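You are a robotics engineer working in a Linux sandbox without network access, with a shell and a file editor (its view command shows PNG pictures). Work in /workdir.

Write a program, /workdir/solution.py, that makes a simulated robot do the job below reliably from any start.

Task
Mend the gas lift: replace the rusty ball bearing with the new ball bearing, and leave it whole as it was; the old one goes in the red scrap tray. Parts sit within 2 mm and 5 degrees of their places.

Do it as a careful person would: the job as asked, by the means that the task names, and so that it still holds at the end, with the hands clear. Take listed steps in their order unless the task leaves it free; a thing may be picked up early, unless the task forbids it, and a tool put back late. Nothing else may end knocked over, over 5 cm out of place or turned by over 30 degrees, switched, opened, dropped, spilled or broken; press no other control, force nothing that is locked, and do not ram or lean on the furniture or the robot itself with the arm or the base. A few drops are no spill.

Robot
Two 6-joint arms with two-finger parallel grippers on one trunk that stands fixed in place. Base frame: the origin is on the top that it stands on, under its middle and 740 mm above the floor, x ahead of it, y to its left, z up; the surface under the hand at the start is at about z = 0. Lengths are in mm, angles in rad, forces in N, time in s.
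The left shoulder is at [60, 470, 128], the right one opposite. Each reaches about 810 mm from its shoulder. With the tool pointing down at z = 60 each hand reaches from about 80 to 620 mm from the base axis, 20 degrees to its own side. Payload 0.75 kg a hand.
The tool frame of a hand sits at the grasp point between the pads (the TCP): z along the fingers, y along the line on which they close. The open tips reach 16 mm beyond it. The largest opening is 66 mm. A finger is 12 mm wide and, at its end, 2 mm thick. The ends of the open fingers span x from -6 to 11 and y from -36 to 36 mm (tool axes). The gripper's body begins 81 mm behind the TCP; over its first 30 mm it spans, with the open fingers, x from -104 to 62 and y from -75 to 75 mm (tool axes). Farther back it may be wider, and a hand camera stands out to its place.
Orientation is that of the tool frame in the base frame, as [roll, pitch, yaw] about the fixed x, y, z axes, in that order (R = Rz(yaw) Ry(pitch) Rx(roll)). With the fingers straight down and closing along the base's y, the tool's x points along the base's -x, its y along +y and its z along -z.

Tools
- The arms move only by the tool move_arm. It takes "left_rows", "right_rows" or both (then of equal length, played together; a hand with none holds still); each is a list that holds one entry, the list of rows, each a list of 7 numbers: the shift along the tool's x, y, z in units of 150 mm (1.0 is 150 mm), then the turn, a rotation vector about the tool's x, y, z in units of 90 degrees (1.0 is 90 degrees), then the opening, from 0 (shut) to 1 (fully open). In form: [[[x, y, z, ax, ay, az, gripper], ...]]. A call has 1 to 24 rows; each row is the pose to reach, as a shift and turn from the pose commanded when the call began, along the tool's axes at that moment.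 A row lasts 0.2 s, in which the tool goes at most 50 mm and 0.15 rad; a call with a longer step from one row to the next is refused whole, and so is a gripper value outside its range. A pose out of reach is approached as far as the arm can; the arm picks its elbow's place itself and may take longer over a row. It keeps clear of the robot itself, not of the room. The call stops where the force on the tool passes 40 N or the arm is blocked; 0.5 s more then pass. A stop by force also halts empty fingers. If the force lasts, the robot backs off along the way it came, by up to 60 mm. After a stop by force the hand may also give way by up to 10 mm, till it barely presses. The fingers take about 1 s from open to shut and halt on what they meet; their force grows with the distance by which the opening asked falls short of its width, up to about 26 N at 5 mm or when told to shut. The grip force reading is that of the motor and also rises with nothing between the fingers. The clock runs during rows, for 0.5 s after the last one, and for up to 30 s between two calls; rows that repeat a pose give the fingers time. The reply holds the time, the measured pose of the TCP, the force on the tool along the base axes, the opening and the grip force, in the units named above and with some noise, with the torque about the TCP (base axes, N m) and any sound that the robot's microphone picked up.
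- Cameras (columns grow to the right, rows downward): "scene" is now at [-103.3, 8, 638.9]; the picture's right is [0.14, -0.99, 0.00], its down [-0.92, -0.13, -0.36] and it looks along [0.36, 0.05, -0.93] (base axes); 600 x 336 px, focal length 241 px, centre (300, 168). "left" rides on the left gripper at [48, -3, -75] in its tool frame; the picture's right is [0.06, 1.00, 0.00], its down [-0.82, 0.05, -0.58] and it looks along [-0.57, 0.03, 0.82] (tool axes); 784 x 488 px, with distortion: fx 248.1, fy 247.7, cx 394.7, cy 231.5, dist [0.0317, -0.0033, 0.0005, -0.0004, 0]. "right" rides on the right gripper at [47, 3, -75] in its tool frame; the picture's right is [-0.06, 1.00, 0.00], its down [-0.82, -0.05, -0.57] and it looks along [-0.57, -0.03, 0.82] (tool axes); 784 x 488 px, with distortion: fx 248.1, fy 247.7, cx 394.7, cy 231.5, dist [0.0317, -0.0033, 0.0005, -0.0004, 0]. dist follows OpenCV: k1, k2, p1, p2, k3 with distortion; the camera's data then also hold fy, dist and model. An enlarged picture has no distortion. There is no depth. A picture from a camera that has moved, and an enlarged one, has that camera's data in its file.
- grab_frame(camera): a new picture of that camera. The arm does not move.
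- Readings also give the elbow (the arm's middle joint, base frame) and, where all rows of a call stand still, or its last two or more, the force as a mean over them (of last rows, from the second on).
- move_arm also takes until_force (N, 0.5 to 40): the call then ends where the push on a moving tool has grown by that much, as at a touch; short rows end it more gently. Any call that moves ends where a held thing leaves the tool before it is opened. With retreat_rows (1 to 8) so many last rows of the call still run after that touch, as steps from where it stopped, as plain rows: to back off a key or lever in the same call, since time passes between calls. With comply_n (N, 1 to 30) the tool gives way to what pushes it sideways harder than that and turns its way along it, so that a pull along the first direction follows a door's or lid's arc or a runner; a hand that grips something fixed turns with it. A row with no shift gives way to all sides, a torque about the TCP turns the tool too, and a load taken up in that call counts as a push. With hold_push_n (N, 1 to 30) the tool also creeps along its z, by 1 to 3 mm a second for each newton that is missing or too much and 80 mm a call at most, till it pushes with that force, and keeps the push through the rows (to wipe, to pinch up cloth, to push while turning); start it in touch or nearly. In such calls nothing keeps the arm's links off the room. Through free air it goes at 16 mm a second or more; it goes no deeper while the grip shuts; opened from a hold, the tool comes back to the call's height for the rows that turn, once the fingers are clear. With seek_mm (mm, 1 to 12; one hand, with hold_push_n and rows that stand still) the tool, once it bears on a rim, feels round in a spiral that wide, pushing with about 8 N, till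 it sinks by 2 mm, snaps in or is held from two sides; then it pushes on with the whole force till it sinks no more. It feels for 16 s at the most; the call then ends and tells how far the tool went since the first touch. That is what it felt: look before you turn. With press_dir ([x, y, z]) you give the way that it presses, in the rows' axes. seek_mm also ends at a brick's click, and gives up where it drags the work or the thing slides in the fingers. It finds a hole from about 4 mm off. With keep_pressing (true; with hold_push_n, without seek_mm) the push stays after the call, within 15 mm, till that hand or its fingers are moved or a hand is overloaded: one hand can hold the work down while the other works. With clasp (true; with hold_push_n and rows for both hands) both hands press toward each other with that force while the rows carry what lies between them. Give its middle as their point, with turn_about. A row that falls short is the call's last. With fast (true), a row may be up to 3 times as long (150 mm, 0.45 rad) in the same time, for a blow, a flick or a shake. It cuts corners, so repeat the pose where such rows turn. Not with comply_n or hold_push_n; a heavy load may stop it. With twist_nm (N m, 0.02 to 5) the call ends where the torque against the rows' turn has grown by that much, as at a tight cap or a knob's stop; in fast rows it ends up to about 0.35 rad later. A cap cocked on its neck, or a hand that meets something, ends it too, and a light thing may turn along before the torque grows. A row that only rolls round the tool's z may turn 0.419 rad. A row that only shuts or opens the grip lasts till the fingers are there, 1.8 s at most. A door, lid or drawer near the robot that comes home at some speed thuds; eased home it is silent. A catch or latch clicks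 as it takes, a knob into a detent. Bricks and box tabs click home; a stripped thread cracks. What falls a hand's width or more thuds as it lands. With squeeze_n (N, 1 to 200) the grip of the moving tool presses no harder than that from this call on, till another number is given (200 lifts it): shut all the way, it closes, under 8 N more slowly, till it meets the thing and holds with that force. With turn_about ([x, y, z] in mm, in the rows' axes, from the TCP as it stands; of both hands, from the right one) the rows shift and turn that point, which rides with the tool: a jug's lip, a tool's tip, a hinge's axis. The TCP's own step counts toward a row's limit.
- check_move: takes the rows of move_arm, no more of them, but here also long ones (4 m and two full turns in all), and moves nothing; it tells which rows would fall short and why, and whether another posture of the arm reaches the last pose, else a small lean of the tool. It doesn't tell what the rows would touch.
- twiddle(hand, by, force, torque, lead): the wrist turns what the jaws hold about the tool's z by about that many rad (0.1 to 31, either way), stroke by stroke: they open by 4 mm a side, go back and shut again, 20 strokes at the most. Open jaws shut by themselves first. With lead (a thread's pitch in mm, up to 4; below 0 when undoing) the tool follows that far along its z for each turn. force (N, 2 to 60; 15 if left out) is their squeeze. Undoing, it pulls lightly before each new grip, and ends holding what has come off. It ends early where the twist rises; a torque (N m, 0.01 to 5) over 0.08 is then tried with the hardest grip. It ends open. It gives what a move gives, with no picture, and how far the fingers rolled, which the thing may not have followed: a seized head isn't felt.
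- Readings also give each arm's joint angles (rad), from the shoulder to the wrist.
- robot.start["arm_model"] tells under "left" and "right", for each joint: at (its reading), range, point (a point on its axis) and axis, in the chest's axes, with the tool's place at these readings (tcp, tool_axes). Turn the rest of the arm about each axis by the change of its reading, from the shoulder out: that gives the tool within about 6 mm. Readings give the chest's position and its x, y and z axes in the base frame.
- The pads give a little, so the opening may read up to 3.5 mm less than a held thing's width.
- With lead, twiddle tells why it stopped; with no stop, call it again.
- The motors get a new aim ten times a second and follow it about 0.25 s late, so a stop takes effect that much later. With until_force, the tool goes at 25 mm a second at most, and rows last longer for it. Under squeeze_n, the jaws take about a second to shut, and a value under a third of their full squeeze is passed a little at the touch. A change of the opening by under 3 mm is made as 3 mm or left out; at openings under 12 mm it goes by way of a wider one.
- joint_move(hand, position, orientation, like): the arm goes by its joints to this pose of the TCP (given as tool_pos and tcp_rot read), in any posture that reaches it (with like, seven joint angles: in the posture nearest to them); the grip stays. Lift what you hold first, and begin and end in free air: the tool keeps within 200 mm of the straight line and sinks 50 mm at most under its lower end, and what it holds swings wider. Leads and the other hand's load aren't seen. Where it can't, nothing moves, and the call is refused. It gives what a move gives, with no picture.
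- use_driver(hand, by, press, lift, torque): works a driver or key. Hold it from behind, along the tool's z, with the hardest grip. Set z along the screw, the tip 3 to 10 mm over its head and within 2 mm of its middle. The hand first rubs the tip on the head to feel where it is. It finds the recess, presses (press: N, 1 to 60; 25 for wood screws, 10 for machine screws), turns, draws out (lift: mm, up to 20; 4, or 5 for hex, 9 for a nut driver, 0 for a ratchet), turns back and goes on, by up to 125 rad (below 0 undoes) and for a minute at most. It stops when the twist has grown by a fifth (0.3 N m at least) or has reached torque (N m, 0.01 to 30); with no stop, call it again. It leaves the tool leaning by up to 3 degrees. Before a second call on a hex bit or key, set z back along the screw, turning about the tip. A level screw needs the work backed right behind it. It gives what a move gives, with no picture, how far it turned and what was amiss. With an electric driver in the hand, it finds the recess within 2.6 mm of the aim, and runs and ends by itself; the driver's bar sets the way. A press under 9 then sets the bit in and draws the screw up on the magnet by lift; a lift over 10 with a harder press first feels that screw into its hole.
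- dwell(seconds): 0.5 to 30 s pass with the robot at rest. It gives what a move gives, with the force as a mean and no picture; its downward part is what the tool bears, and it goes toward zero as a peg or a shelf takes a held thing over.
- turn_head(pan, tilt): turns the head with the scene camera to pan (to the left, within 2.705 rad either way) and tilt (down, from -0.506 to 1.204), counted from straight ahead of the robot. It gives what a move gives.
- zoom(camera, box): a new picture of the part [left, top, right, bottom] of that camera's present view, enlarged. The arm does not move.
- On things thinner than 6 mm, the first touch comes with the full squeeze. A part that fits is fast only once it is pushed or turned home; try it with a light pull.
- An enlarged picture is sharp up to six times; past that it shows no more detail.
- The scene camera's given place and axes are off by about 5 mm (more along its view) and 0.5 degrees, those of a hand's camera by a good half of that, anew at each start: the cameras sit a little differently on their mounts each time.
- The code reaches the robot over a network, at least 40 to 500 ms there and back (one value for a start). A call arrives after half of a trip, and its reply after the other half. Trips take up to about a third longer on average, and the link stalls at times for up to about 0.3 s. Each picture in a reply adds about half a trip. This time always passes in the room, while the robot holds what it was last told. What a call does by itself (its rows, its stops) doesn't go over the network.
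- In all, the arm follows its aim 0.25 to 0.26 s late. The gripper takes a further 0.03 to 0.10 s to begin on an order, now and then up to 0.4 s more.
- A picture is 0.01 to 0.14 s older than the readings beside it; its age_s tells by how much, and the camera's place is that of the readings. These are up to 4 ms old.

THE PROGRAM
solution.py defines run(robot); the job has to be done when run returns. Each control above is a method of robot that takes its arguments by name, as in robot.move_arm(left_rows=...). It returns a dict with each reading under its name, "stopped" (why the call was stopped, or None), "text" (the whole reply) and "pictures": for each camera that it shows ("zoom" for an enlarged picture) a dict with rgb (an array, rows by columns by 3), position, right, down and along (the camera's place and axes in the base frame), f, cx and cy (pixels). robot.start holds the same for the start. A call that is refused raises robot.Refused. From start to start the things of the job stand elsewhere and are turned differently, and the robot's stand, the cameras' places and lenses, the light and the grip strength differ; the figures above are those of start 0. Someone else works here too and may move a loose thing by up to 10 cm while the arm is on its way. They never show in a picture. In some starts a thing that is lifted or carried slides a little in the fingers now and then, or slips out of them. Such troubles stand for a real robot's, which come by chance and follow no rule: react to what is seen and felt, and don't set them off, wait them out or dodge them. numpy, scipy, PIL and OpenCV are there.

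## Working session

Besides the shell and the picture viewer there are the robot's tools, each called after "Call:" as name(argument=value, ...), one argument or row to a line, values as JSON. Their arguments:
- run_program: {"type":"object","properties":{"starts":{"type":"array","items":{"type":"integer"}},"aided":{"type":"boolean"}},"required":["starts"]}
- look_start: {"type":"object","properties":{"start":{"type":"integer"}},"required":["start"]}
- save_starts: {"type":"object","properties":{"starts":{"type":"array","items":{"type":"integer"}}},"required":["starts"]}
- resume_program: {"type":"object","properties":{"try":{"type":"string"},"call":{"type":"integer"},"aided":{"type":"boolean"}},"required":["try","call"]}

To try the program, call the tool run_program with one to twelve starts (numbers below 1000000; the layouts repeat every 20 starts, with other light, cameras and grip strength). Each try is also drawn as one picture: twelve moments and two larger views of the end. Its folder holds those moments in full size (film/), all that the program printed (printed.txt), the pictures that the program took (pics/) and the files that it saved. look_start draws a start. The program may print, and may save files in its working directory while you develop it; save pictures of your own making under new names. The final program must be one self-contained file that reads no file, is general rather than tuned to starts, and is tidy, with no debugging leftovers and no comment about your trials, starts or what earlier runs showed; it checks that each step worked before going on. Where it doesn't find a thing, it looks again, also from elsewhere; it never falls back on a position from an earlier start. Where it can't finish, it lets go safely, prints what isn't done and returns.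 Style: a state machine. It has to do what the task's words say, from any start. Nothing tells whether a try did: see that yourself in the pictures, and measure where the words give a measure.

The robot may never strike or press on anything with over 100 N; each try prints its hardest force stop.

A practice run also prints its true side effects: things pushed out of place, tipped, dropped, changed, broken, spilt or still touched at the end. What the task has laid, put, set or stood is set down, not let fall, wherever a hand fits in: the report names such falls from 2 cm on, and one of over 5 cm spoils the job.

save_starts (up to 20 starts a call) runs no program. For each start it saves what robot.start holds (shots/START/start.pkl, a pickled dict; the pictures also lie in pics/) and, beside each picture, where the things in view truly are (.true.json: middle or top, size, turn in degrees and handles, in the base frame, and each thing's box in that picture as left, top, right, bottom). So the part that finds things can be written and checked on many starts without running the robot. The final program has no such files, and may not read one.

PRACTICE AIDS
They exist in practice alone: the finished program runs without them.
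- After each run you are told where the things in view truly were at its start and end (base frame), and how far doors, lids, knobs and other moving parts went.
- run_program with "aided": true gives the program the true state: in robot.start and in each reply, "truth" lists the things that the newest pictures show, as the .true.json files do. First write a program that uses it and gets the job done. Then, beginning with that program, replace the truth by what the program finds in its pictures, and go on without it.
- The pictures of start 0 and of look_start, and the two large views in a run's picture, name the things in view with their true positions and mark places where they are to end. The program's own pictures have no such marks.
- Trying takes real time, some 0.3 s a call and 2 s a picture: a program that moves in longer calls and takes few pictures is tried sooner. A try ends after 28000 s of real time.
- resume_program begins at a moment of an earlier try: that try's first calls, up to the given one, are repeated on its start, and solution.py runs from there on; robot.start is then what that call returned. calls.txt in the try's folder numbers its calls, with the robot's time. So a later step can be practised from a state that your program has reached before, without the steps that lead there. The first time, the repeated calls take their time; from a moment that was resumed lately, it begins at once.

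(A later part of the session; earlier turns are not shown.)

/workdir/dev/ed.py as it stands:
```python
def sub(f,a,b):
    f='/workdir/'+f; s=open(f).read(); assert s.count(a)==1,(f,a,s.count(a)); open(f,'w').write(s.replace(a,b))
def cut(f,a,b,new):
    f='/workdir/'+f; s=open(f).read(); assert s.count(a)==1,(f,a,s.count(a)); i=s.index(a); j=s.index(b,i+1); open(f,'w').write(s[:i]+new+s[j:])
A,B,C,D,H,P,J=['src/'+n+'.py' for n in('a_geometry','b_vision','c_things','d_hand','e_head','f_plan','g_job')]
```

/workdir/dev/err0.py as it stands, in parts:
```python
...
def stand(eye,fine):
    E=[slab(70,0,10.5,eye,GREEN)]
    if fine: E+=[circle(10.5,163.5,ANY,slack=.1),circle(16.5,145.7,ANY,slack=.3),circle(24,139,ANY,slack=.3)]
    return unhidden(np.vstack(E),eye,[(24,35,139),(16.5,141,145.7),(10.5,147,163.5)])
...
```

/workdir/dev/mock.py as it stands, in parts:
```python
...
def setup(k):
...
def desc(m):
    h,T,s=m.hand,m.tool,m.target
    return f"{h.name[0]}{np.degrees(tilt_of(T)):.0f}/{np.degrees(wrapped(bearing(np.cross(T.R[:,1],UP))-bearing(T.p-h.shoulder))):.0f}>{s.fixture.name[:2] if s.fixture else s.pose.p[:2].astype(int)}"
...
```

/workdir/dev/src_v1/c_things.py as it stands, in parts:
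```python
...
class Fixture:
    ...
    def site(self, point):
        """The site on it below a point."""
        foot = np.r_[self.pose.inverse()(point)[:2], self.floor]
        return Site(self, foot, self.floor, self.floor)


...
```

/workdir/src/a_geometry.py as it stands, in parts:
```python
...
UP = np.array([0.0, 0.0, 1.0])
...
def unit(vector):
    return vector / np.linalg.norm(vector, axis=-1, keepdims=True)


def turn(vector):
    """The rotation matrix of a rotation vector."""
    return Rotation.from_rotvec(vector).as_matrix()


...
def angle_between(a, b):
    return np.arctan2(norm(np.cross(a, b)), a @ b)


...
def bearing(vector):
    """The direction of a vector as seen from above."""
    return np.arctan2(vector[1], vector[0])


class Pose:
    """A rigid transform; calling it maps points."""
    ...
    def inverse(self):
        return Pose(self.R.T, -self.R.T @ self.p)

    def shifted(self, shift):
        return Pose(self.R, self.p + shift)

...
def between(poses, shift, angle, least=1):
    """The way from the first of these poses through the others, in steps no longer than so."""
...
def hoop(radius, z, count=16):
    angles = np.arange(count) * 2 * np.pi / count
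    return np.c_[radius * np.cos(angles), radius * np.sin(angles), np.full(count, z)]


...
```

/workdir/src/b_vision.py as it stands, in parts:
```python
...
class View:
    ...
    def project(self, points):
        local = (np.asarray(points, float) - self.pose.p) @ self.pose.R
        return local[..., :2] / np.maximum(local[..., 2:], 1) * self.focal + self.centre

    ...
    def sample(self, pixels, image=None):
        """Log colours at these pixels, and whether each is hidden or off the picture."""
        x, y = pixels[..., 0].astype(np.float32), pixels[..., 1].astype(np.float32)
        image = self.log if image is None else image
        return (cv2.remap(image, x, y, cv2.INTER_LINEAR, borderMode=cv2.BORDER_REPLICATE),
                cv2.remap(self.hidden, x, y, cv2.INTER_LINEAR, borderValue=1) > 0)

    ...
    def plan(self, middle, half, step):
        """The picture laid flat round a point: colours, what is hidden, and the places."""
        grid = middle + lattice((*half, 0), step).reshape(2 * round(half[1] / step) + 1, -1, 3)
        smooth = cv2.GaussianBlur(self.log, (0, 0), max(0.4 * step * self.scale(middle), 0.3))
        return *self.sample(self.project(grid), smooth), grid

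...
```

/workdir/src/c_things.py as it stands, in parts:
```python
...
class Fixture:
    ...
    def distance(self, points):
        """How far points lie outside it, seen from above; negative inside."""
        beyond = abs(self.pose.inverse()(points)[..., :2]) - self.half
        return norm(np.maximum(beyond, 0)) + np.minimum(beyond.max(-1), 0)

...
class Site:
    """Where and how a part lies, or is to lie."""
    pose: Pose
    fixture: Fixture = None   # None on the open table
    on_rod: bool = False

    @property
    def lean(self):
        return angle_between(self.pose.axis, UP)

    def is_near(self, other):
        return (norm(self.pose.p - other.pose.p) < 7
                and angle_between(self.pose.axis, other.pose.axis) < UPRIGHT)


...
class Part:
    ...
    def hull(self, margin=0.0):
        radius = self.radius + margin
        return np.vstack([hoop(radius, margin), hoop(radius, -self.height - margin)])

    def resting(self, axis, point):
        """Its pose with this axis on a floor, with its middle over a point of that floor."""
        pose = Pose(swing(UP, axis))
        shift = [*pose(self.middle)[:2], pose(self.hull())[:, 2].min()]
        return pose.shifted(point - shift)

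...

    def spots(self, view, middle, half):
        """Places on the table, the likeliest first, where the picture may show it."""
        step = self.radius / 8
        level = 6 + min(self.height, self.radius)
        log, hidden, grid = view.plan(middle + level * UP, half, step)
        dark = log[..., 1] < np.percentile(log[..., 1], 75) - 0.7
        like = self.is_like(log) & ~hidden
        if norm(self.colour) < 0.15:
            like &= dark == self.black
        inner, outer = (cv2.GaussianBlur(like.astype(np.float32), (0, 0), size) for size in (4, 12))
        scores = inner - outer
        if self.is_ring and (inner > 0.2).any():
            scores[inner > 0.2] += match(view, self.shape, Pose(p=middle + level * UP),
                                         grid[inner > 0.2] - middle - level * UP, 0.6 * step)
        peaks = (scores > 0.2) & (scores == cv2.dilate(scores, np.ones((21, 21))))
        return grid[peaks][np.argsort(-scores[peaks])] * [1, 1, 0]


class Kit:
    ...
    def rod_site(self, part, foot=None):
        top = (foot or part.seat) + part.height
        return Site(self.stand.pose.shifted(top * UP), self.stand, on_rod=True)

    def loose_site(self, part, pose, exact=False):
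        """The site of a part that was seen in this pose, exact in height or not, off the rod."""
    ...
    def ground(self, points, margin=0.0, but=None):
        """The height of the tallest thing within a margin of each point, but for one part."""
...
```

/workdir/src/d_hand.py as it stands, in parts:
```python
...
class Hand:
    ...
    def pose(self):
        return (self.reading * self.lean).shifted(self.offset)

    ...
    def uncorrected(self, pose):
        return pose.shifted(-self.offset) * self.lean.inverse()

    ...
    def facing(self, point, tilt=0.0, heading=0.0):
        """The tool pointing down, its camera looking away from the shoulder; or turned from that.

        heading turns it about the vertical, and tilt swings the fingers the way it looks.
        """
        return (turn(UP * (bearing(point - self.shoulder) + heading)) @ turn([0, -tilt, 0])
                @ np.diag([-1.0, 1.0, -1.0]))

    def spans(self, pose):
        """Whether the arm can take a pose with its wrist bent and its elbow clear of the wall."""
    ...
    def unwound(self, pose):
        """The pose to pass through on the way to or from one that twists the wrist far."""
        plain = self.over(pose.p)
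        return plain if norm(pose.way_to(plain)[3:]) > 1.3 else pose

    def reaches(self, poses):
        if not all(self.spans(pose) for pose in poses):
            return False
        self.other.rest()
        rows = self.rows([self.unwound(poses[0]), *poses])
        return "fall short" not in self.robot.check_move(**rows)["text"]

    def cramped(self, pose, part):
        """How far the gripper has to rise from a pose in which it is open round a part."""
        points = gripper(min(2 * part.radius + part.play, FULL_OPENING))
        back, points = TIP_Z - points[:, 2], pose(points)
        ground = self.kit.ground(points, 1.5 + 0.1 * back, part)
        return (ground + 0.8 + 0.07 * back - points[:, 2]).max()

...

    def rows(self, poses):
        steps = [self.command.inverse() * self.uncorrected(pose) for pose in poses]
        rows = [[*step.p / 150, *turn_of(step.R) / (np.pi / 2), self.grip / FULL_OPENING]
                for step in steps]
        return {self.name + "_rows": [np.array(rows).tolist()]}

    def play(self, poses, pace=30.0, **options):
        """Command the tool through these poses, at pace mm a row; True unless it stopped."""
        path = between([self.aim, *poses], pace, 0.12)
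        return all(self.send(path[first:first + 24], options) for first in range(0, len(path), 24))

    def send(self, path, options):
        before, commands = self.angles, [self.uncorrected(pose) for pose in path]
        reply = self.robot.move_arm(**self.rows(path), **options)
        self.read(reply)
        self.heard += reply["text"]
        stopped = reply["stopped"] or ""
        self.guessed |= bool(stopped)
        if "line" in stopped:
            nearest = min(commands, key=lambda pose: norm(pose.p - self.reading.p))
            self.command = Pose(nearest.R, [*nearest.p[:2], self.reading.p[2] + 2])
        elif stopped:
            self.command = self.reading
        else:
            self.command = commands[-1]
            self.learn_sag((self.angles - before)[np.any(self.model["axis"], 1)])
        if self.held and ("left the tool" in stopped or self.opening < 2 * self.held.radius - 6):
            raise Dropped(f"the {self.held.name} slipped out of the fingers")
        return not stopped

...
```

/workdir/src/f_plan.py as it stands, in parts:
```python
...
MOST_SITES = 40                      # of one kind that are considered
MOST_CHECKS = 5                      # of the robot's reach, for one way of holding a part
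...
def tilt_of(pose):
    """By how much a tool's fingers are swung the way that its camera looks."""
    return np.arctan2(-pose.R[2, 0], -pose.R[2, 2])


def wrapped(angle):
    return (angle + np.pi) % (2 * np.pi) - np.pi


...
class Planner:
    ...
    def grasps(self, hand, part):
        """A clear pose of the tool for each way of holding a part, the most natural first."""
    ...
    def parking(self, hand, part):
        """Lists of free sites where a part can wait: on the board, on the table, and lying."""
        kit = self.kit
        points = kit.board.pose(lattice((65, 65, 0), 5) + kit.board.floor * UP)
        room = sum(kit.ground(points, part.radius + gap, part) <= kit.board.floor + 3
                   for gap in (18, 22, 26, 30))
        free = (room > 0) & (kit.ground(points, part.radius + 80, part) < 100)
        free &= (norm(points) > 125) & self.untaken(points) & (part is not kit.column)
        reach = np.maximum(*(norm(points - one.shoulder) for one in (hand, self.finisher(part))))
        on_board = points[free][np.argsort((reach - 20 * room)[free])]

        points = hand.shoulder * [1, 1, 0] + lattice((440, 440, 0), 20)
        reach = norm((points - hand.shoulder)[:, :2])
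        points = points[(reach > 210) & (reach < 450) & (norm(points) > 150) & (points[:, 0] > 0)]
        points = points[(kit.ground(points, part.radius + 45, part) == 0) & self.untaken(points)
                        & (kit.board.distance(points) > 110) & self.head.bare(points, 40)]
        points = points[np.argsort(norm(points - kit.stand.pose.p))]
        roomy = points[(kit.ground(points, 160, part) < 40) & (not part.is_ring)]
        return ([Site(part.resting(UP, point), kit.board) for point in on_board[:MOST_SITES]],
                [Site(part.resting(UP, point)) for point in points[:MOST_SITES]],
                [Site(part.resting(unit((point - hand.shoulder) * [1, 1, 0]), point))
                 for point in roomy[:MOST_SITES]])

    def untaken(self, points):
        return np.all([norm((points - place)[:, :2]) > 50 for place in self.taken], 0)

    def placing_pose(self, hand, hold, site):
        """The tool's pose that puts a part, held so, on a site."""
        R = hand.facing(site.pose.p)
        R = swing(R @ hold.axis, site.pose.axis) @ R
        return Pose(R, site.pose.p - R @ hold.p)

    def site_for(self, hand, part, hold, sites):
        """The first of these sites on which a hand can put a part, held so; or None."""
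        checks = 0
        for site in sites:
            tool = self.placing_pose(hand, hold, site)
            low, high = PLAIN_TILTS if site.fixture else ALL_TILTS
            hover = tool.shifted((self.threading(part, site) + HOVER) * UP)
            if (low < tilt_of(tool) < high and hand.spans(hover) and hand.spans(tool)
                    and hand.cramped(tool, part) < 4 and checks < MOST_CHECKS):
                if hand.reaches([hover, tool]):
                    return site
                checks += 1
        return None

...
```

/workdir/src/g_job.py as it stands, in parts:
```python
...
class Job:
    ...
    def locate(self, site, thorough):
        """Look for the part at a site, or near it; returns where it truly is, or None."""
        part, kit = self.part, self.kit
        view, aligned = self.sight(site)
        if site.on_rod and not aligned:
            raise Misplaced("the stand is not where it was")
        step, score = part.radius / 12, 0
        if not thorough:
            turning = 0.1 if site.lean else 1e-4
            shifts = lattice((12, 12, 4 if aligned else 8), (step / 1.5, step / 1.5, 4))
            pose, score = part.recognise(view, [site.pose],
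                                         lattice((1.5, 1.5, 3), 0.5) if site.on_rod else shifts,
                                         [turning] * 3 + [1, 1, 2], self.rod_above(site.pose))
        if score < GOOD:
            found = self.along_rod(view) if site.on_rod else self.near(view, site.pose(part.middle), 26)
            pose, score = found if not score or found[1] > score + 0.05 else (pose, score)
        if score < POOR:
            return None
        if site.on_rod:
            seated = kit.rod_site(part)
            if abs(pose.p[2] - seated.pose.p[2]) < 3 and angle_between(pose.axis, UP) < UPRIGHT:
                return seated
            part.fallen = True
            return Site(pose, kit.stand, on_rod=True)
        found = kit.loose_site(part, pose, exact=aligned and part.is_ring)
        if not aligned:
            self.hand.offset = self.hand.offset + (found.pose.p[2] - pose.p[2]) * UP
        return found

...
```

```bash
cd /workdir && grep -l "slipped\|left the tool" runs/0{0,1}*/log.txt runs/02[01]*/log.txt 2>/dev/null; ls runs | sed 's/_start.*//' | uniq -c | tr '\n' ' '; for f in $(grep -l "slipped\|left the tool" runs/0{0,1}*/log.txt runs/02[01]*/log.txt 2>/dev/null); do echo $f; grep -B3 -m2 "slipped" $f | cut -c1-200; done | head -50
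```

```text
runs/008_start5/log.txt
runs/014_start6/log.txt
runs/018_start9/log.txt
      1 002       1 003       1 004       1 005       1 006       4 007       1 008       3 009       2 010       2 011       2 012       1 013       6 014       1 015       2 016       1 017       6 018       1 019       6 020       8 021       6 022 runs/008_start5/log.txt
    return self.play([Pose(R, self.aim(point) + shift - R @ point)], **options)
           ~~~~~~~~~^^^^^^^^^^^^^^^^^^^^^^^^^^^^^^^^^^^^^^^^^^^^^^^^^^^^^^^^^^^
  File "solution.py", line 547, in play
    raise Dropped(f"the {self.held.name} slipped out of the fingers")
<run_path>.Dropped: the column slipped out of the fingers
runs/014_start6/log.txt
   NOTE brass washer score 0.90 share 0.97 chroma [ 0.26 -0.66] lum 4.24
  43 mv r 3 [ -1.43   0.77 -17.11]  -> [155.7, -329.5, 175.6] F [0.4, 1.0, -4.2] o 31.9 
  44 mv r 3 [ -1.13  -0.14 -13.51]  -> [156.4, -329.2, 190.8] F [1.0, -1.1, 0.0] o 0.0 (right hand): the held thing left the tool; the commanded pose is now the measured one
DROP the brass washer slipped out of the fingers State.LIFT [ 156.4 -329.2  190.8] 44
--
  253 mv r 2 [ 1.34 -0.39 -0.77]  -> [236.3, -82.1, 43.0] F [0.1, 1.4, -3.6] o 25.1 
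== carry bright washer call 253
  254 mv r 13 [ 258.48  -31.26 -172.54]  -> [190.7, -213.6, 161.0] F [0.5, 1.2, 0.0] o 0.0 (right hand): the held thing left the tool; the commanded pose is now the measured one
DROP the bright washer slipped out of the fingers State.CARRY [ 190.7 -213.6  161. ] 254
runs/018_start9/log.txt
== set_down rusty call 844
   fit#61 P:rusty [62] share 0.67 moved [-0.62 -0.09  1.1 ] [ 0.07 -0.31 -0.07] at [ 3.32 -0.04  9.88] lean 133 n 1 col [ 0.24 -0.15]
  846 mv l 3 [19.84 -2.64 14.9 ]  -> [48.7, 149.4, 41.5] F [0.1, -0.9, 3.0] o 0.0 (left hand): the held thing left the tool; the comman
Trouble in SET_DOWN: the rusty bearing slipped out of the fingers
```

```bash
cd /workdir && cat src/b_vision.py src/e_head.py; cat dev/show.py dev/lib.py
```

```text
# ---------------------------------------------------------------- pictures and outlines

# A tone weighs the logarithms of red, green and blue; it is higher inside an outline.
GREEN = np.array([-1.0, 1.2, -0.2])
WOOD = np.array([1.0, 0.0, -1.0])
RED = np.array([1.0, -1.0, 0.0])
DARK = -np.ones(3) / 3
ANY = np.zeros(3)


class View:
    """An undistorted picture with the pose of its camera."""

    def __init__(self, picture, pose=None, white=0.0):
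        self.log = np.log(picture["rgb"].astype(np.float32) + 10) - white
        self.focal = picture["f"]
        self.centre = np.array([picture["cx"], picture["cy"]]) - 0.5
        self.pose = pose or camera_pose(picture)
        self.size = np.array(self.log.shape[1::-1])
        self.hidden = np.zeros(self.log.shape[:2], np.float32)
        self.edge_images = {}

    def project(self, points):
        local = (np.asarray(points, float) - self.pose.p) @ self.pose.R
        return local[..., :2] / np.maximum(local[..., 2:], 1) * self.focal + self.centre

    def hide(self, points, margin=4):
        """Mark what lies behind the hull of these points as not visible."""
        hull = cv2.convexHull(np.clip(self.project(points), -2e4, 2e4).astype(np.int32))
        cv2.fillConvexPoly(self.hidden, hull, 1)
        cv2.polylines(self.hidden, [hull], True, 1, 2 * margin)

    def sample(self, pixels, image=None):
        """Log colours at these pixels, and whether each is hidden or off the picture."""
        x, y = pixels[..., 0].astype(np.float32), pixels[..., 1].astype(np.float32)
        image = self.log if image is None else image
        return (cv2.remap(image, x, y, cv2.INTER_LINEAR, borderMode=cv2.BORDER_REPLICATE),
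                cv2.remap(self.hidden, x, y, cv2.INTER_LINEAR, borderValue=1) > 0)

    def scale(self, point):
        """Pixels per mm at a point."""
        return self.focal / norm(point - self.pose.p)

    def plan(self, middle, half, step):
        """The picture laid flat round a point: colours, what is hidden, and the places."""
        grid = middle + lattice((*half, 0), step).reshape(2 * round(half[1] / step) + 1, -1, 3)
        smooth = cv2.GaussianBlur(self.log, (0, 0), max(0.4 * step * self.scale(middle), 0.3))
        return *self.sample(self.project(grid), smooth), grid

    def is_plain(self, middle, radius):
        """Whether what shows of a level disc is all of one colour."""
        log, hidden, grid = self.plan(middle, (radius, radius), 1)
        hidden = cv2.dilate(hidden.astype(np.uint8), np.ones((5, 5))) > 0
        colours = chroma(log[~hidden & (norm(grid - middle) < radius)])
        return len(colours) < 50 or (norm(colours - np.median(colours, 0)) > 0.2).mean() < 0.08

    def edges(self, sigma):
        """At each pixel, the doubled direction of the edge there; short where there is none."""
        if sigma not in self.edge_images:
            smooth = cv2.GaussianBlur(self.log, (0, 0), sigma) * sigma / 3.2
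            dx, dy = cv2.Sobel(smooth, cv2.CV_32F, 1, 0), cv2.Sobel(smooth, cv2.CV_32F, 0, 1)
            doubled = np.dstack([(dx ** 2 - dy ** 2).mean(2), 2 * (dx * dy).mean(2)])
            strength = (dx ** 2 + dy ** 2).mean(2, keepdims=True)
            self.edge_images[sigma] = doubled / (strength + 0.06 ** 2)
        return self.edge_images[sigma]

    def box_round(self, points, least):
        """A zoom box that holds these points and is at least so many pixels high."""
        pixels = np.clip(self.project(points), 0, self.size)
        low, high = pixels.min(0), pixels.max(0)
        half = self.size / 2 * min(max(*((high - low) / self.size), least / self.size[1]), 1)
        middle = np.clip((low + high) / 2, half, self.size - half)
        return [int(round(value)) for value in (*(middle - half), *(middle + half))]


def camera_pose(picture):
    axes = np.array([picture["right"], picture["down"], picture["along"]]).T
    return Pose(Rotation.from_matrix(axes).as_matrix(), picture["position"])


# An outline is an array with a row for each of its points: the place, the tangent, the
# direction to the inside, the tone and the slack (by how many mm the point may be off).

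def outline(points, tangents, inwards, tone, slack):
    columns = [np.broadcast_to(c, points.shape) for c in (points, tangents, inwards, tone)]
    return np.c_[(*columns, np.full(len(points), slack))]


def segment(a, b, inward, tone, count, slack=0.0):
    a, b = np.array(a, float), np.array(b, float)
    points = a + (b - a) * np.linspace(0.06, 0.94, count)[:, None]
    return outline(points, unit(b - a), inward, tone, slack)


def circle(radius, z, slack=0.0, count=48):
    outwards = hoop(1, 0, count)
    return outline(hoop(radius, z, count), np.cross(UP, outwards), -outwards, ANY, slack)


def flanks(radius, low, high, eye, count, slack=0.0):
    """The two sides of an upright cylinder as they show from the eye."""
    spread = np.arccos(radius / max(norm(eye[:2]), 1.15 * radius))
    sides = []
    for angle in bearing(eye) + np.array([-spread, spread]):
        outward = np.array([np.cos(angle), np.sin(angle), 0])
        sides.append(segment(radius * outward + low * UP, radius * outward + high * UP,
                             -outward, ANY, count, slack))
    return np.vstack(sides)


def slab(half, low, high, eye, tone):
    """A flat box: the lower edge of the sides that face the eye, the upper of the others."""
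    sides = []
    for outward in hoop(1, 0, 4):
        along = np.cross(UP, outward)
        out, length = abs(outward[:2]) @ half, abs(along[:2]) @ half
        middle = out * outward + UP * (low if eye @ outward > out else high)
        sides.append(segment(middle - length * along, middle + length * along,
                             -outward, tone, 30))
    return np.vstack(sides)


def unhidden(edges, eye, cylinders):
    """Drop the points that upright cylinders (radius, low, high) hide from the eye."""
    points, keep = edges[:, :3], np.ones(len(edges), bool)
    rays = eye - points
    nearest = -(points[:, :2] * rays[:, :2]).sum(1) / (rays[:, :2] ** 2).sum(1)
    for radius, low, high in cylinders:
        crossings = (np.array([[low], [high]]) - points[:, 2]) / rays[:, 2]
        enter, leave = np.clip(np.sort(crossings, 0), 0, 1)
        passing = points[:, :2] + np.clip(nearest, enter, leave)[:, None] * rays[:, :2]
        margin = np.where(points[:, 2] > low - 0.01, -0.05, 0.8)
        keep &= (leave - enter < 1e-3) | (norm(passing) > radius + margin)
    return edges[keep]


def measure(view, edges, pose, reach):
    """Look for the picture's edge within reach (mm) across each point of an outline."""
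    points = pose(edges[:, :3])
    pixels = view.project(points)
    tangent = unit(view.project(points + 0.1 * edges[:, 3:6] @ pose.R.T) - pixels)
    inward = view.project(points + 0.1 * edges[:, 6:9] @ pose.R.T) - pixels
    normal = tangent[:, ::-1] * [1, -1]
    normal *= np.where((inward * normal).sum(1) < 0, -1, 1)[:, None]
    local = (points - view.pose.p) @ view.pose.R
    scale = view.focal / np.maximum(local[:, 2], 1)
    span = np.maximum(reach * scale, 2.5)

    ticks, tick = np.linspace(-1.5, 1.5, 49, retstep=True)
    lines = pixels[:, None] + (span[:, None] * ticks)[..., None] * normal[:, None]
    samples = [view.sample(lines + side * tangent[:, None]) for side in (-1.5, 0, 1.5)]
    blur = max(1.5, 1 / (np.median(span) * tick))
    slope = gaussian_filter1d(np.mean([colours for colours, _ in samples], 0), blur,
                              axis=1, order=1, mode="nearest") * 2.5 * blur
    hidden = gaussian_filter1d(samples[1][1].astype(float), blur, axis=1) > 0.02
    tone = edges[:, None, 9:12]
    step = np.where(tone.any(2), (slope * tone).sum(2), 0.6 * norm(slope))
    peak = (step >= np.roll(step, 1, 1)) & (step > np.roll(step, -1, 1))
    score = np.where(peak & ~hidden & (abs(ticks) <= 1), step * (1 - ticks ** 2 / 2), 0)
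    rows, best = np.arange(len(points)), np.clip(score.argmax(1), 1, 47)
    before, at, after = (step[rows, best + k] for k in (-1, 0, 1))
    between = np.clip((before - after) / np.minimum(2 * (before + after) - 4 * at, -1e-9),
                      -0.5, 0.5)

    gradient = np.c_[normal, -(normal * local[:, :2]).sum(1) / np.maximum(local[:, 2], 1)]
    gradient = gradient * scale[:, None] @ view.pose.R.T
    visible = ~hidden[:, 24] & (local[:, 2] > 5)
    return {"shift": (ticks[best] + between * tick) * span, "span": span, "visible": visible,
            "trust": np.where(visible & (score[rows, best] > 0.06),
                              np.minimum(score[rows, best] / 0.15, 1), 0),
            "noise": np.hypot(0.7, edges[:, 12] * scale),
            "jacobian": np.c_[np.cross(points - pose.p, gradient), gradient]}


def fit(views, shape, pose, spread, reaches):
    """Move a pose till shape(eye) lies on the edges in the views.

    spread tells how far the pose may turn about and shift along each axis. Returns the
    pose and the share of the outline's visible points that found their edge.
    """
    prior, moved = np.diag(1 / np.square(spread)), np.zeros(6)
    for reach in reaches:
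        found = [measure(view, shape(pose.inverse()(view.pose.p)), pose, reach)
                 for view in views]
        m = {key: np.concatenate([one[key] for one in found]) for key in found[0]}
        jacobian, change = m["jacobian"], np.zeros(6)
        for strictness in (0.6, 0.4, 0.25, 0.15, 0.1, 0.1):
            tolerance = np.maximum(strictness * m["span"], 1.5 * m["noise"])
            miss = (m["shift"] - jacobian @ change) / tolerance
            weighted = jacobian.T * (m["trust"] / (2 * m["noise"] * (1 + miss ** 2)) ** 2)
            change = np.linalg.solve(weighted @ jacobian + prior,
                                     weighted @ m["shift"] - prior @ moved)
        moved += change
        pose = Pose(turn(change[:3]) @ pose.R, pose.p + change[3:])
    met = (m["trust"] > 0) & (abs(m["shift"] - jacobian @ change) < 2.5 * m["noise"])
    return pose, met.sum() / max(m["visible"].sum(), 30)


def best_fit(views, shape, poses, spread, reaches):
    return max((fit(views, shape, pose, spread, reaches) for pose in poses),
               key=lambda result: result[1])


def chroma(log):
    """Red and blue against green, which shade does not change."""
    return np.stack([log[..., 0] - log[..., 1], log[..., 2] - log[..., 1]], -1)


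def match(view, shape, pose, shifts, blur):
    """How well (up to 1) a shape lies on the picture's edges at each shift of its pose."""
    edges = shape(pose.inverse()(view.pose.p))
    points = pose(edges[:, :3])
    tangent = unit(view.project(points + 0.1 * edges[:, 3:6] @ pose.R.T) - view.project(points))
    across = np.c_[tangent[:, 1] ** 2 - tangent[:, 0] ** 2, -2 * tangent.prod(1)]
    image = view.edges(max(round(2 * blur * view.scale(pose.p)) / 2, 0.7))
    scores = []
    for some in np.array_split(shifts, len(shifts) // 2000 + 1):
        found, hidden = view.sample(view.project(points + some[:, None]), image)
        count = np.maximum((~hidden).sum(1), len(points) / 2)
        scores.append(((found * across).sum(2) * ~hidden).sum(1) / count)
    return np.concatenate(scores)


# ---------------------------------------------------------------- the head camera

TABLE = np.array([150.0, 0, 0])   # the middle of the area in front of the robot
HEAD_POSES = [(0.0, 1.15), (-0.45, 1.1), (0.45, 1.1)]


class Head:
    """Finds things on the table, to within about a centimetre."""

    def __init__(self, robot):
        self.robot = robot
        self.view = None
        self.white = None

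    def overview(self, pan, tilt):
        self.robot.turn_head(pan=pan, tilt=tilt)
        picture = self.robot.grab_frame(camera="scene")["pictures"]["scene"]
        log, hidden, _ = View(picture).plan(TABLE, (330, 330), 6)
        lit = log[~hidden & (log[..., 1] > np.median(log[..., 1]) - 0.3)]
        self.white = np.median(lit, 0)
        self.view = View(picture, white=self.white)

    def look(self, points):
        """An enlarged picture of these points."""
        box = self.view.box_round(points, self.view.size[1] / 6)
        return View(self.robot.zoom(camera="scene", box=box)["pictures"]["zoom"], white=self.white)

    def find_fixture(self, fixture):
        """The pose of a fixture, from the patch of its colour and size; None if there is none."""
        step = 2.5
        plane = TABLE + np.mean(fixture.edge_heights) * UP
        log, hidden, grid = self.view.plan(plane, (300, 480), step)
        red, blue = np.moveaxis(chroma(log), -1, 0)
        if fixture.tone is GREEN:
            patch = (red < -0.2) & (blue < 0.03)
        elif fixture.tone is WOOD:
            patch = (red > 0.08) & (red < 0.45) & (blue < -0.22)
        else:
            patch = (red > 0.6) & (blue > -0.35)
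        patch = (patch & ~hidden).astype(np.uint8)
        patch = cv2.morphologyEx(patch, cv2.MORPH_OPEN, np.ones((3, 3)))
        guesses = []
        for contour in cv2.findContours(patch, cv2.RETR_EXTERNAL, cv2.CHAIN_APPROX_SIMPLE)[0]:
            middle, sides, angle = cv2.minAreaRect(contour)
            angle = np.radians(angle + (90 if sides[0] < sides[1] else 0))
            misfit = norm(np.sort(sides)[::-1] * step / 2 / fixture.half - 1)
            place = np.r_[grid[0, 0, :2] + step * np.array(middle), 0]
            guesses.append((misfit, Pose(turn(angle * UP), place)))
        for misfit, pose in sorted(guesses, key=lambda guess: guess[0])[:2]:
            if misfit < 0.35:
                view = self.look(pose(fixture.corners(25)))
                pose, share = fit([view], fixture.shape, pose, [1e-4, 1e-4, 0.2, 20, 20, 6],
                                  [20, 12, 6, 3, 2])
                if share > 0.45:
                    return fixture.nearest_alike(Pose(pose.R, [*pose.p[:2], 0]))
        return None

    def find_easel(self, board):
        """The front edge of the leaflet's easel, which stands behind the board."""
        edge = segment([0, -200, 0], [0, 200, 0], [1, 0, 0], -DARK, 60, slack=0.5)
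        behind = Pose(p=board.pose.p + [board.half[0] + 25, 0, 0])
        guesses = [behind.moved(np.r_[shift, 0, 0, 0, 0, yaw])
                   for shift in (-10, 5, 20) for yaw in (-0.07, 0, 0.07)]
        view = self.look(behind(lattice((60, 220, 0), (60, 220, 1))))
        pose, share = best_fit([view], lambda eye: edge, guesses,
                               [1e-4, 1e-4, 0.1, 20, 0.01, 0.01], [12, 6, 3])
        return pose if share > 0.6 else behind

    def find_wall(self, shoulder):
        """The y of the wall on the right, from the shadow along its foot."""
        log, hidden, grid = self.view.plan(shoulder * [1, 1, 0] + [250, -220, 0], (130, 120), 4)
        profile = np.median(log[..., 1], 1)
        shadow = (gaussian_filter1d(profile, 6) - gaussian_filter1d(profile, 1))[4:-4]
        return grid[4 + shadow.argmax() if shadow.max() > 0.05 else -5, 0, 1]

    def bare(self, points, radius):
        """Whether the table showed bare round each of these points."""
        log, hidden = self.view.sample(self.view.project(
            points[:, None] + np.vstack([hoop(r * radius, 0) for r in (0.2, 0.6, 1)])))
        plain = (norm(chroma(log)) < 0.15) & (log[..., 1] > -0.6) & (log[..., 1] < 0.3)
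        return (plain & ~hidden).all(1)


import sys,pickle,cv2,numpy as np
from PIL import Image
def load(run): return pickle.load(open(f'/workdir/runs/{run}/log.pkl','rb'))
def img(V,n): return cv2.imdecode(V[n]['jpg'],1)
def overlay(L,V,k):
    out=[]
    for n,uv,vis,tr,sh,_ in L[k]['ov']:
        im=img(V,n).copy()
        for p,v,t,s in zip(uv,vis,tr,sh):
            if v: cv2.circle(im,tuple(np.round(p).astype(int)),1,(255,0,0) if t==0 else (0,255,255) if abs(s)<2 else (255,0,255),-1)
        cv2.putText(im,f"f{k} v{n} {L[k]['state']} {L[k]['name']} {L[k]['share']:.2f}",(4,20),0,.7,(255,255,0),2); out.append(im)
    return out
def sheet(ims,cols=3,w=1800):
    ims=[cv2.resize(i,(784,488)) for i in ims]
    while len(ims)%cols: ims.append(ims[0]*0)
    W=np.vstack([np.hstack(ims[k:k+cols]) for k in range(0,len(ims),cols)])
    w=min(w,W.shape[1])
    Image.fromarray(W).resize((w,int(w*W.shape[0]/W.shape[1])),Image.LANCZOS).save('/workdir/m.png')
if __name__=='__main__':
    ims=[]
    for a in sys.argv[2:]:
        if '_start' in a: L,V=load(a)
        elif a[0]=='v':
            im=img(V,int(a[1:])).copy(); cv2.putText(im,a,(4,20),0,.7,(255,255,0),2); ims.append(im)
        else: ims+=overlay(L,V,int(a))
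    sheet(ims,int(sys.argv[1]))
import sys,glob,pickle,numpy as np,cv2
sys.path.insert(0,'/workdir/dev')
exec(''.join(open(f).read() for f in sorted(glob.glob('/workdir/src/*.py'))))
from show import load,img,sheet
np.set_printoptions(precision=2,suppress=True,linewidth=200)
def PP(t): return Pose(*t)
def mkview(V,n,pose=None):
    v=V[n]; return View(dict(rgb=img(V,n),f=v['f'],cx=v['cx'],cy=v['cy']),PP(pose or v['pose']))
```

```bash
cd /workdir && python3 dev/sum2.py 022 22 0 2 | cut -c1-190
```

```text
## 022_start0 14
  INJECT ret [53 -133 194]
  T [18.0, -154.0, 156] 0 [147.0, 165]
  insp@36 #18 0.00| [28 -156 166 ] lean 0
  T [251.0, 55.0, 11] 90 [-3.0, 25]
  sear@39 #19 0.57| [268 54 3] lean 94
  insp@48 #21 0.67| [247 45 6] lean 96
  insp@48 #23 0.66| [247 46 6] lean 96
  Trouble in NEXT: there is no way to move the retaining cap
  insp@57 #25 0.66| [247 45 6] lean 96
  Trouble in NEXT: there is no way to move the retaining cap
  insp@62 #27 0.66| [246 46 8] lean 97
  Trouble in NEXT: there is no way to move the retaining cap
  Not done: not in place on the gas lift: new bearing, retaining cap.
  Not done: the rusty bearing is not in the scrap tray.
## 022_start2 18
  INJECT ret [175 -78 101]
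  sear@37 #16 0.89| [177 -120 16] lean 0
  T [173.0, -118.0, 9] 180 [0.0, 18]
  insp@39 #17 0.84| [178 -121 -0] lean 180
  insp@39 #18 0.84| [178 -120 -0] lean 180
  Trouble in NEXT: there is no way to move the retaining cap
  insp@116 #19 0.84| [178 -121 18] lean 0
  insp@116 #20 0.84| [178 -121 18] lean 0
  next@120 right t-0 h-15 from [178 -121 18 ] L0 to [197 -43 30 ] L0 board
  T [198.0, -43.0, 21] 180 [12.0, 30]
  next@150 right t-0 h0 from [110 -196 146 ] L0 to [184 17 17 ] L0 board
  INJECT bra [110 -193 186]
  T [104.0, -193.0, 143] 0 [141.0, 146]
  insp@169 #35 0.84| [110 -196 146] lean 0
  insp@169 #38 0.83| [110 -196 146] lean 0
  next@175 right t-0 h0 from [110 -196 146 ] L0 to [184 17 17 ] L0 board
  T [186.0, 16.0, 15] 0 [12.0, 17]
  RECOVERED
```

```bash
cd /workdir && python3 dev/show.py 2 022_start0 21 27 022_start2 17 19
```

```text
(no output)
```

View /workdir/m.png

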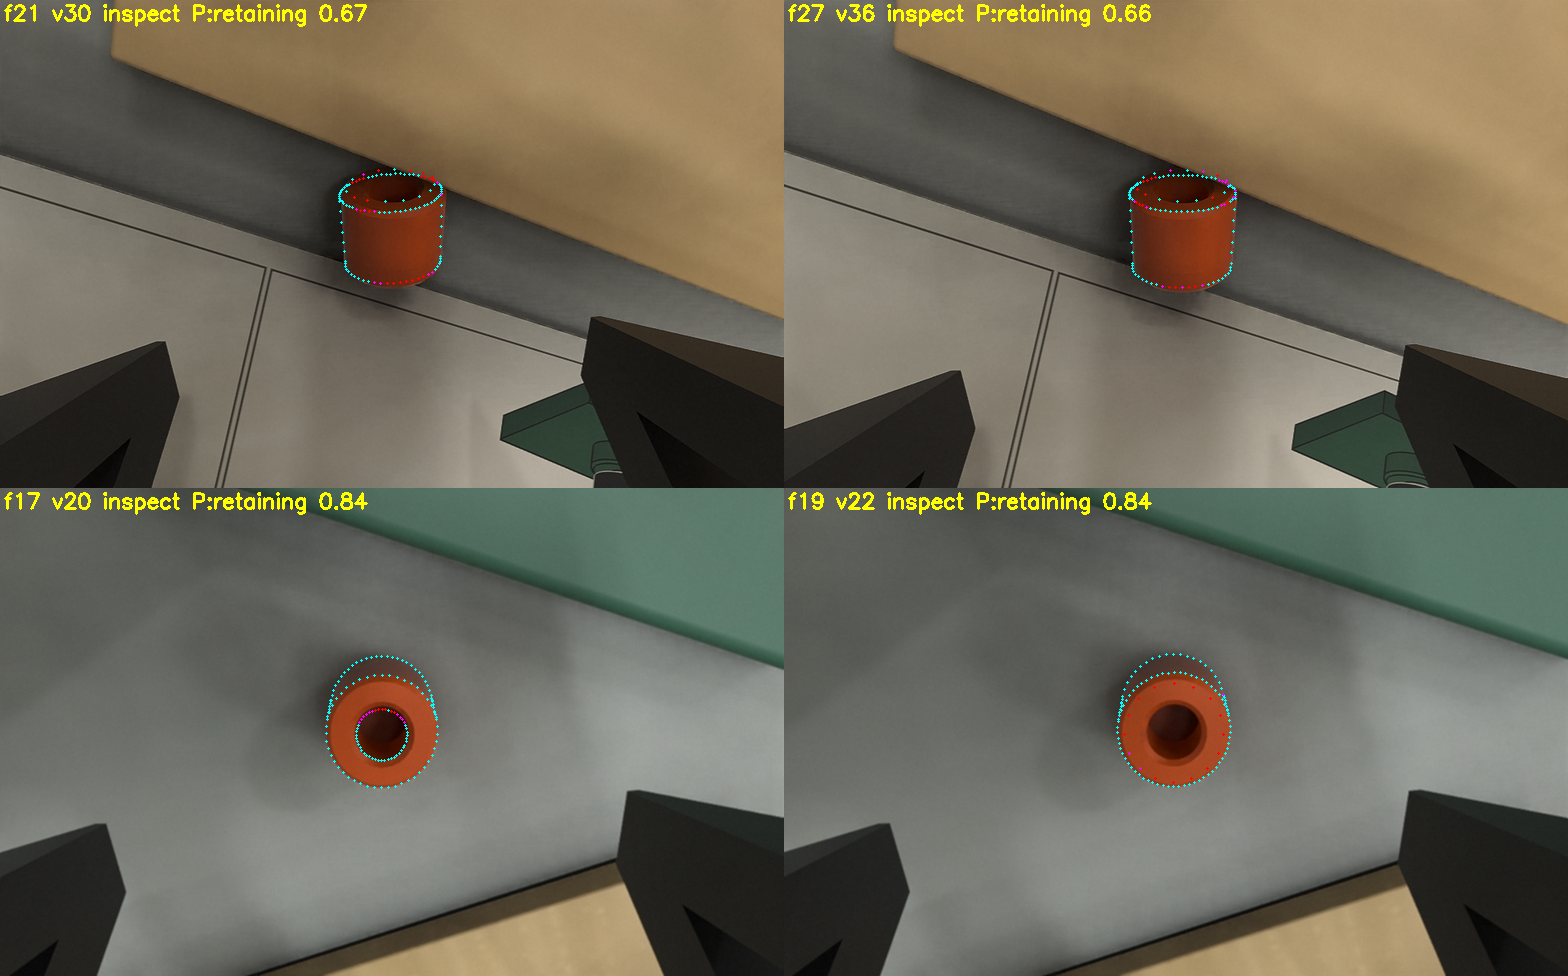

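```bash
cd /workdir && cat > /tmp/e1.py <<'EOF'
import sys; sys.path.insert(0,'/workdir/dev')
from ed import *
# commands once per play
sub(D,'''        rows = self.rows([self.unwound(poses[0]), *poses])
''','''        rows = self.rows(map(self.uncorrected, [self.unwound(poses[0]), *poses]))
''')
sub(D,'''    def rows(self, poses):
        steps = [self.command.inverse() * self.uncorrected(pose) for pose in poses]
''','''    def rows(self, commands):
        steps = [self.command.inverse() * command for command in commands]
''')
sub(D,'''        path = between([self.aim, *poses], pace, 0.12)
''','''        path = between([self.command, *map(self.uncorrected, poses)], pace, 0.12)
''')
sub(D,'''    def send(self, path, options):
        before, commands = self.angles, [self.uncorrected(pose) for pose in path]
        reply = self.robot.move_arm(**self.rows(path), **options)
''','''    def send(self, commands, options):
        before = self.angles
        reply = self.robot.move_arm(**self.rows(commands), **options)
''')
# placing headings
sub(C,'''    on_rod: bool = False

''','''    on_rod: bool = False
    heading: float = 0.0      # of the tool that puts the part there

''')
sub(P,'''        roomy = points[(kit.ground(points, 160, part) < 40) & (not part.is_ring)]
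        return ([Site(part.resting(UP, point), kit.board) for point in on_board[:MOST_SITES]],
                [Site(part.resting(UP, point)) for point in points[:MOST_SITES]],
                [Site(part.resting(unit((point - hand.shoulder) * [1, 1, 0]), point))
                 for point in roomy[:MOST_SITES]])
''','''        roomy = points[(kit.ground(points, 160, part) < 40) & (not part.is_ring)]
        sideways = list(product(roomy[:MOST_SITES], (np.pi / 2, -np.pi / 2)))
        return ([Site(part.resting(UP, point), kit.board) for point in on_board[:MOST_SITES]],
                [Site(part.resting(UP, point)) for point in points[:MOST_SITES]],
                [Site(part.resting(UP, point), heading=heading) for point, heading in sideways],
                [Site(part.resting(side * hand.facing(point)[:, 1], point), heading=heading)
                 for (point, heading), side in product(sideways, (1, -1))])
''')
sub(P,'''"""Lists of free sites where a part can wait: on the board, on the table, and lying."""''',
'''"""Lists of free sites where a part can wait, on the board and on the table.

        The last two are for a toppled part: the hand, turned sideways, stands it up there,
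        or lays it so that the next grasp can.
        """''')
sub(P,'''        R = hand.facing(site.pose.p)
''','''        R = hand.facing(site.pose.p, heading=site.heading)
''')
sub(P,'''            if (low < tilt_of(tool) < high and hand.spans(hover) and hand.spans(tool)
                    and hand.cramped(tool, part) < 4 and checks < MOST_CHECKS):
''','''            askew = angle_between(tool.R[:, 1], hand.facing(site.pose.p, 0, site.heading)[:, 1])
            if (low < tilt_of(tool) < high and askew < 0.5 and checks < MOST_CHECKS
                    and hand.spans(hover) and hand.spans(tool) and hand.cramped(tool, part) < 4):
''')
# which way round the cap lies
sub(C,'''    def spots(self, view, middle, half):
''','''    def right_way_round(self, view, pose):
        """The pose, reversed if the end that shows is dark in the middle and should not be."""
        eye = pose.inverse()(view.pose.p)
        if self.bores[0] or -self.height < eye[2] < 0:
            return pose
        rings = [hoop(share * self.radius, -self.height * (eye[2] < 0)) for share in (0.2, 0.72)]
        middle, rim = np.median(view.sample(view.project(pose(rings)))[0][..., 0], 1)
        if (middle < rim - 0.25) == (eye[2] < 0):
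            return pose
        return pose * Pose(turn([np.pi, 0, 0]), self.foot)

    def spots(self, view, middle, half):
''')
sub(J,'''        found = kit.loose_site(part, pose, exact=aligned and part.is_ring)
''','''        pose = part.right_way_round(view, pose) if part.fallen else pose
        found = kit.loose_site(part, pose, exact=aligned and part.is_ring)
''')
EOF
python3 /tmp/e1.py && cat > dev/topple.py <<'EOF'
from mock import *
rng=np.random.default_rng(int(sys.argv[1])); res=Counter(); ex=[]
for k in range(0,20,2):
    r,j,kit=setup(k)
    for trial in range(12):
        for p in kit.parts:
            if p is not kit.new: p.site=kit.rod_site(p)
            p.fallen=False
        p=[kit.cap,kit.column][trial%2]
        if p is kit.column: kit.cap.site=kit.brass.site=None
        inv=trial%6==0; a=rng.uniform(0,6.28); axis=-UP if inv else np.array([np.cos(a),np.sin(a),0])
        p.site=None
        while True:
            pt=kit.stand.pose.p+np.r_[rng.normal(0,130,2),0]; pose=p.resting(axis,pt)
            g=kit.ground(np.linspace(pose(p.middle),pose(p.hull()),5),0.5,p).ravel()
            if g.max()==g.min() and g.max()<15 and np.hypot(*pt[:2])>130 and pt[0]>-50: break
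        p.site=kit.loose_site(p,p.resting(axis,pt+g.max()*UP)); out=[]; t=time.time()
        for n in range(4):
            m=j.planner.plan(p)
            if not m: out.append('FAIL'); break
            out.append(desc(m)); p.site=Site(m.target.pose,m.target.fixture)
            if m.target.lean<0.01: break
        else: out.append('LOOP')
        key=out[-1] if out[-1] in('FAIL','LOOP') else len(out)
        res[p.name[:3],inv,key]+=1
        if key in('FAIL','LOOP') or time.time()-t>12: print(k,p.name[:3],inv,pt[:2].astype(int),int(np.degrees(a)),out,'%.0fs'%(time.time()-t),[int(f.distance(pt)) for f in kit.fixtures],kit.easel.inverse()(pt)[:2].astype(int))
print(sorted(res.items(),key=str))
EOF
cd dev && time python3 topple.py 0
```

```text
8 ret False [ 198 -280] 140 ['FAIL'] 1s [-18, 161, 389] [ -72 -251]
10 ret False [ 212 -186] 306 ['FAIL'] 1s [23, 171, 392] [ -91 -268]
14 ret True [167 -49] 154 ['r-35/-15>[  28 -228]', 'r35/91>[  28 -228]', 'r35/91>[  28 -228]', 'r35/91>[  28 -228]', 'LOOP'] 11s [84, -31, 188] [-150  -56]
14 ret False [ 269 -132] 158 ['FAIL'] 1s [39, 38, 296] [ -48 -138]
14 col False [ 380 -351] 206 ['r30/7>[  92 -186]', 'r35/92>[  92 -186]', 'r35/92>[  92 -186]', 'r35/92>[  92 -186]', 'LOOP'] 4s [135, 279, 543] [  63 -357]
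14 ret True [ 456 -448] 258 ['r-40/0>[  28 -228]', 'r35/91>[  28 -228]', 'r35/91>[  28 -228]', 'r35/91>[  28 -228]', 'LOOP'] 9s [246, 399, 663] [ 139 -454]
14 col False [ 316 -385] 95 ['r30/-105>[  92 -186]', 'r35/92>[  92 -186]', 'r35/92>[  92 -186]', 'r35/92>[  92 -186]', 'LOOP'] 4s [96, 294, 550] [   0 -391]
16 col False [ 319 -289] 150 ['r25/-66>[  72 -143]', 'r40/92>[  72 -143]', 'r40/92>[  72 -143]', 'r40/92>[  72 -143]', 'LOOP'] 5s [62, 235, 473] [ -11 -306]
16 col False [  67 -172] 259 ['r25/-9>[  72 -143]', 'r40/92>[  72 -143]', 'r40/92>[  72 -143]', 'r40/92>[  72 -143]', 'LOOP'] 4s [41, 100, 319] [-262 -187]
18 ret False [  41 -341] 329 ['FAIL'] 1s [18, 201, 475] [-290 -261]
18 ret False [ 168 -386] 105 ['FAIL'] 1s [11, 224, 489] [-164 -310]
[(('col', False, 'LOOP'), 4), (('col', False, 1), 45), (('col', False, 2), 11), (('ret', False, 'FAIL'), 5), (('ret', False, 1), 20), (('ret', False, 2), 14), (('ret', False, 3), 1), (('ret', True, 'LOOP'), 2), (('ret', True, 2), 14), (('ret', True, 3), 4)]
real	2m39.316s
user	2m29.165s
sys	0m0.253s
```

```bash
cd /workdir/dev && cat > /tmp/t.py <<'EOF'
import sys; sys.path.insert(0,'/workdir/dev')
from mock import *
r,j,kit=setup(14); h=j.hands[0]; p=kit.column; kit.cap.site=kit.brass.site=None; p.site=None
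print(kit.stand.pose.p,h.wall,h.shoulder)
L=j.planner.parking(h,p); print([len(l) for l in L]); print([s.pose(p.middle)[:2].astype(int).tolist() for s in L[2][::2]])
for s in L[3][:2]:
    p.site=Site(s.pose); print('axis',s.pose.axis)
    for T in j.planner.grasps(h,p):
        t=np.degrees(tilt_of(T)); hd=np.degrees(wrapped(bearing(np.cross(T.R[:,1],UP))-bearing(T.p-h.shoulder)))
        if abs(t)>28:
            hold=T.inverse()*p.site.pose; o=[]
            for u in L[2][:2]:
                tool=j.planner.placing_pose(h,hold,u); o.append((int(np.degrees(tilt_of(tool))),h.spans(tool),h.spans(tool.shifted(45*UP)),int(h.cramped(tool,p))))
            print(int(t),int(hd),str(o).replace('np.',''))
EOF
python3 /tmp/t.py
```

```text
[ 211.98 -226.15    0.  ] -654.0 [  59.9 -470.   127.8]
[0, 40, 80, 160]
[[39, -190], [39, -170], [19, -230], [19, -210], [19, -250], [19, -190], [279, -410], [19, -170], [299, -410], [319, -410], [279, -430], [299, -430], [339, -410], [319, -430], [279, -450], [359, -410], [299, -450], [339, -430], [319, -450], [379, -410], [359, -430], [279, -470], [339, -450], [299, -470], [399, -410], [379, -430], [319, -470], [359, -450], [279, -490], [339, -470], [399, -430], [419, -410], [299, -490], [379, -450], [319, -490], [359, -470], [419, -430], [279, -510], [399, -450], [439, -410]]
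axis [-1.   -0.07 -0.  ]
-40 86 [(50, True_, True_, 10), (50, True_, True_, -52)]
-35 86 [(55, True_, True_, 25), (55, True_, True_, -53)]
40 -92 [(-50, True_, True_, -29), (-50, True_, True_, 111)]
-29 86 [(60, True_, True_, 39), (60, True_, True_, -49)]
35 -92 [(-55, True_, True_, -18), (-55, True_, True_, 124)]
45 -92 [(-45, True_, True_, -41), (-45, True_, True_, 97)]
29 -92 [(-60, True_, True_, -6), (-60, True_, True_, 138)]
50 -92 [(-40, True_, True_, -52), (-40, True_, True_, 83)]
29 87 [(120, True_, True_, 246), (120, True_, True_, 99)]
35 87 [(125, True_, True_, 261), (125, True_, True_, 113)]
-29 -91 [(-120, True_, True_, 105), (-120, True_, True_, 252)]
40 87 [(130, True_, True_, 275), (130, True_, True_, 127)]
-35 -91 [(-125, True_, True_, 119), (-125, True_, True_, 266)]
axis [ 1.    0.07 -0.  ]
35 92 [(-55, True_, True_, -18), (-55, True_, True_, 124)]
29 92 [(-60, True_, True_, -6), (-60, True_, True_, 138)]
29 -87 [(120, True_, True_, 246), (120, True_, True_, 99)]
35 -87 [(125, True_, True_, 261), (125, True_, True_, 113)]
-29 91 [(-120, True_, True_, 105), (-120, True_, True_, 252)]
40 -87 [(130, True_, True_, 275), (130, True_, True_, 127)]
-35 91 [(-125, True_, True_, 119), (-125, True_, True_, 266)]
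45 -87 [(134, True_, True_, 277), (134, True_, True_, 139)]
-40 91 [(-130, True_, True_, 132), (-130, True_, True_, 280)]
50 -87 [(140, True_, False_, 278), (140, True_, False_, 149)]
```

```bash
cd /workdir && cat > /tmp/e1.py <<'EOF'
import sys; sys.path.insert(0,'/workdir/dev')
from ed import *
sub(P,'''kit.ground(points, 160, part) < 40''','''kit.ground(points, 205, part) < 60''')
EOF
python3 /tmp/e1.py; cd dev; (python3 topple.py 0 > /tmp/a0 & python3 topple.py 1 > /tmp/a1; wait); cat /tmp/a0 /tmp/a1 | cut -c1-330
```

```text
8 ret False [ 198 -280] 140 ['FAIL'] 1s [-18, 161, 389] [ -72 -251]
10 ret False [ 212 -186] 306 ['FAIL'] 1s [23, 171, 392] [ -91 -268]
14 ret False [ 269 -132] 158 ['FAIL'] 1s [39, 38, 296] [ -48 -138]
18 ret False [  41 -341] 329 ['FAIL'] 1s [18, 201, 475] [-290 -261]
18 ret False [ 168 -386] 105 ['FAIL'] 1s [11, 224, 489] [-164 -310]
[(('col', False, 1), 45), (('col', False, 2), 15), (('ret', False, 'FAIL'), 5), (('ret', False, 1), 20), (('ret', False, 2), 15), (('ret', True, 2), 20)]
2 ret False [ 218 -192] 70 ['FAIL'] 0s [13, 122, 345] [-108 -208]
8 ret True [ 246 -229] 340 ['FAIL'] 11s [30, 111, 350] [ -25 -199]
10 ret False [  15 -287] 76 ['FAIL'] 1s [55, 281, 507] [-280 -383]
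12 ret False [ 276 -327] 292 ['FAIL'] 1s [18, 198, 421] [ -37 -290]
14 ret False [ 219 -111] 152 ['FAIL'] 1s [37, 23, 259] [ -98 -117]
14 ret False [ 249 -149] 320 ['FAIL'] 1s [15, 57, 305] [ -68 -155]
14 ret True [ 247 -203] 284 ['FAIL'] 8s [-34, 111, 355] [ -70 -209]
16 ret True [ 259 -192] 297 ['FAIL'] 9s [14, 128, 365] [ -71 -209]
16 ret False [ 211 -322] 25 ['FAIL'] 1s [25, 246, 481] [-120 -339]
18 ret False [ 229 -347] 78 ['FAIL'] 1s [27, 175, 447] [-103 -273]
18 ret False [  82 -221] 42 ['FAIL'] 1s [19, 76, 349] [-246 -143]
[(('col', False, 1), 47), (('col', False, 2), 13), (('ret', False, 'FAIL'), 8), (('ret', False, 1), 19), (('ret', False, 2), 13), (('ret', True, 'FAIL'), 3), (('ret', True, 2), 16), (('ret', True, 3), 1)]
```

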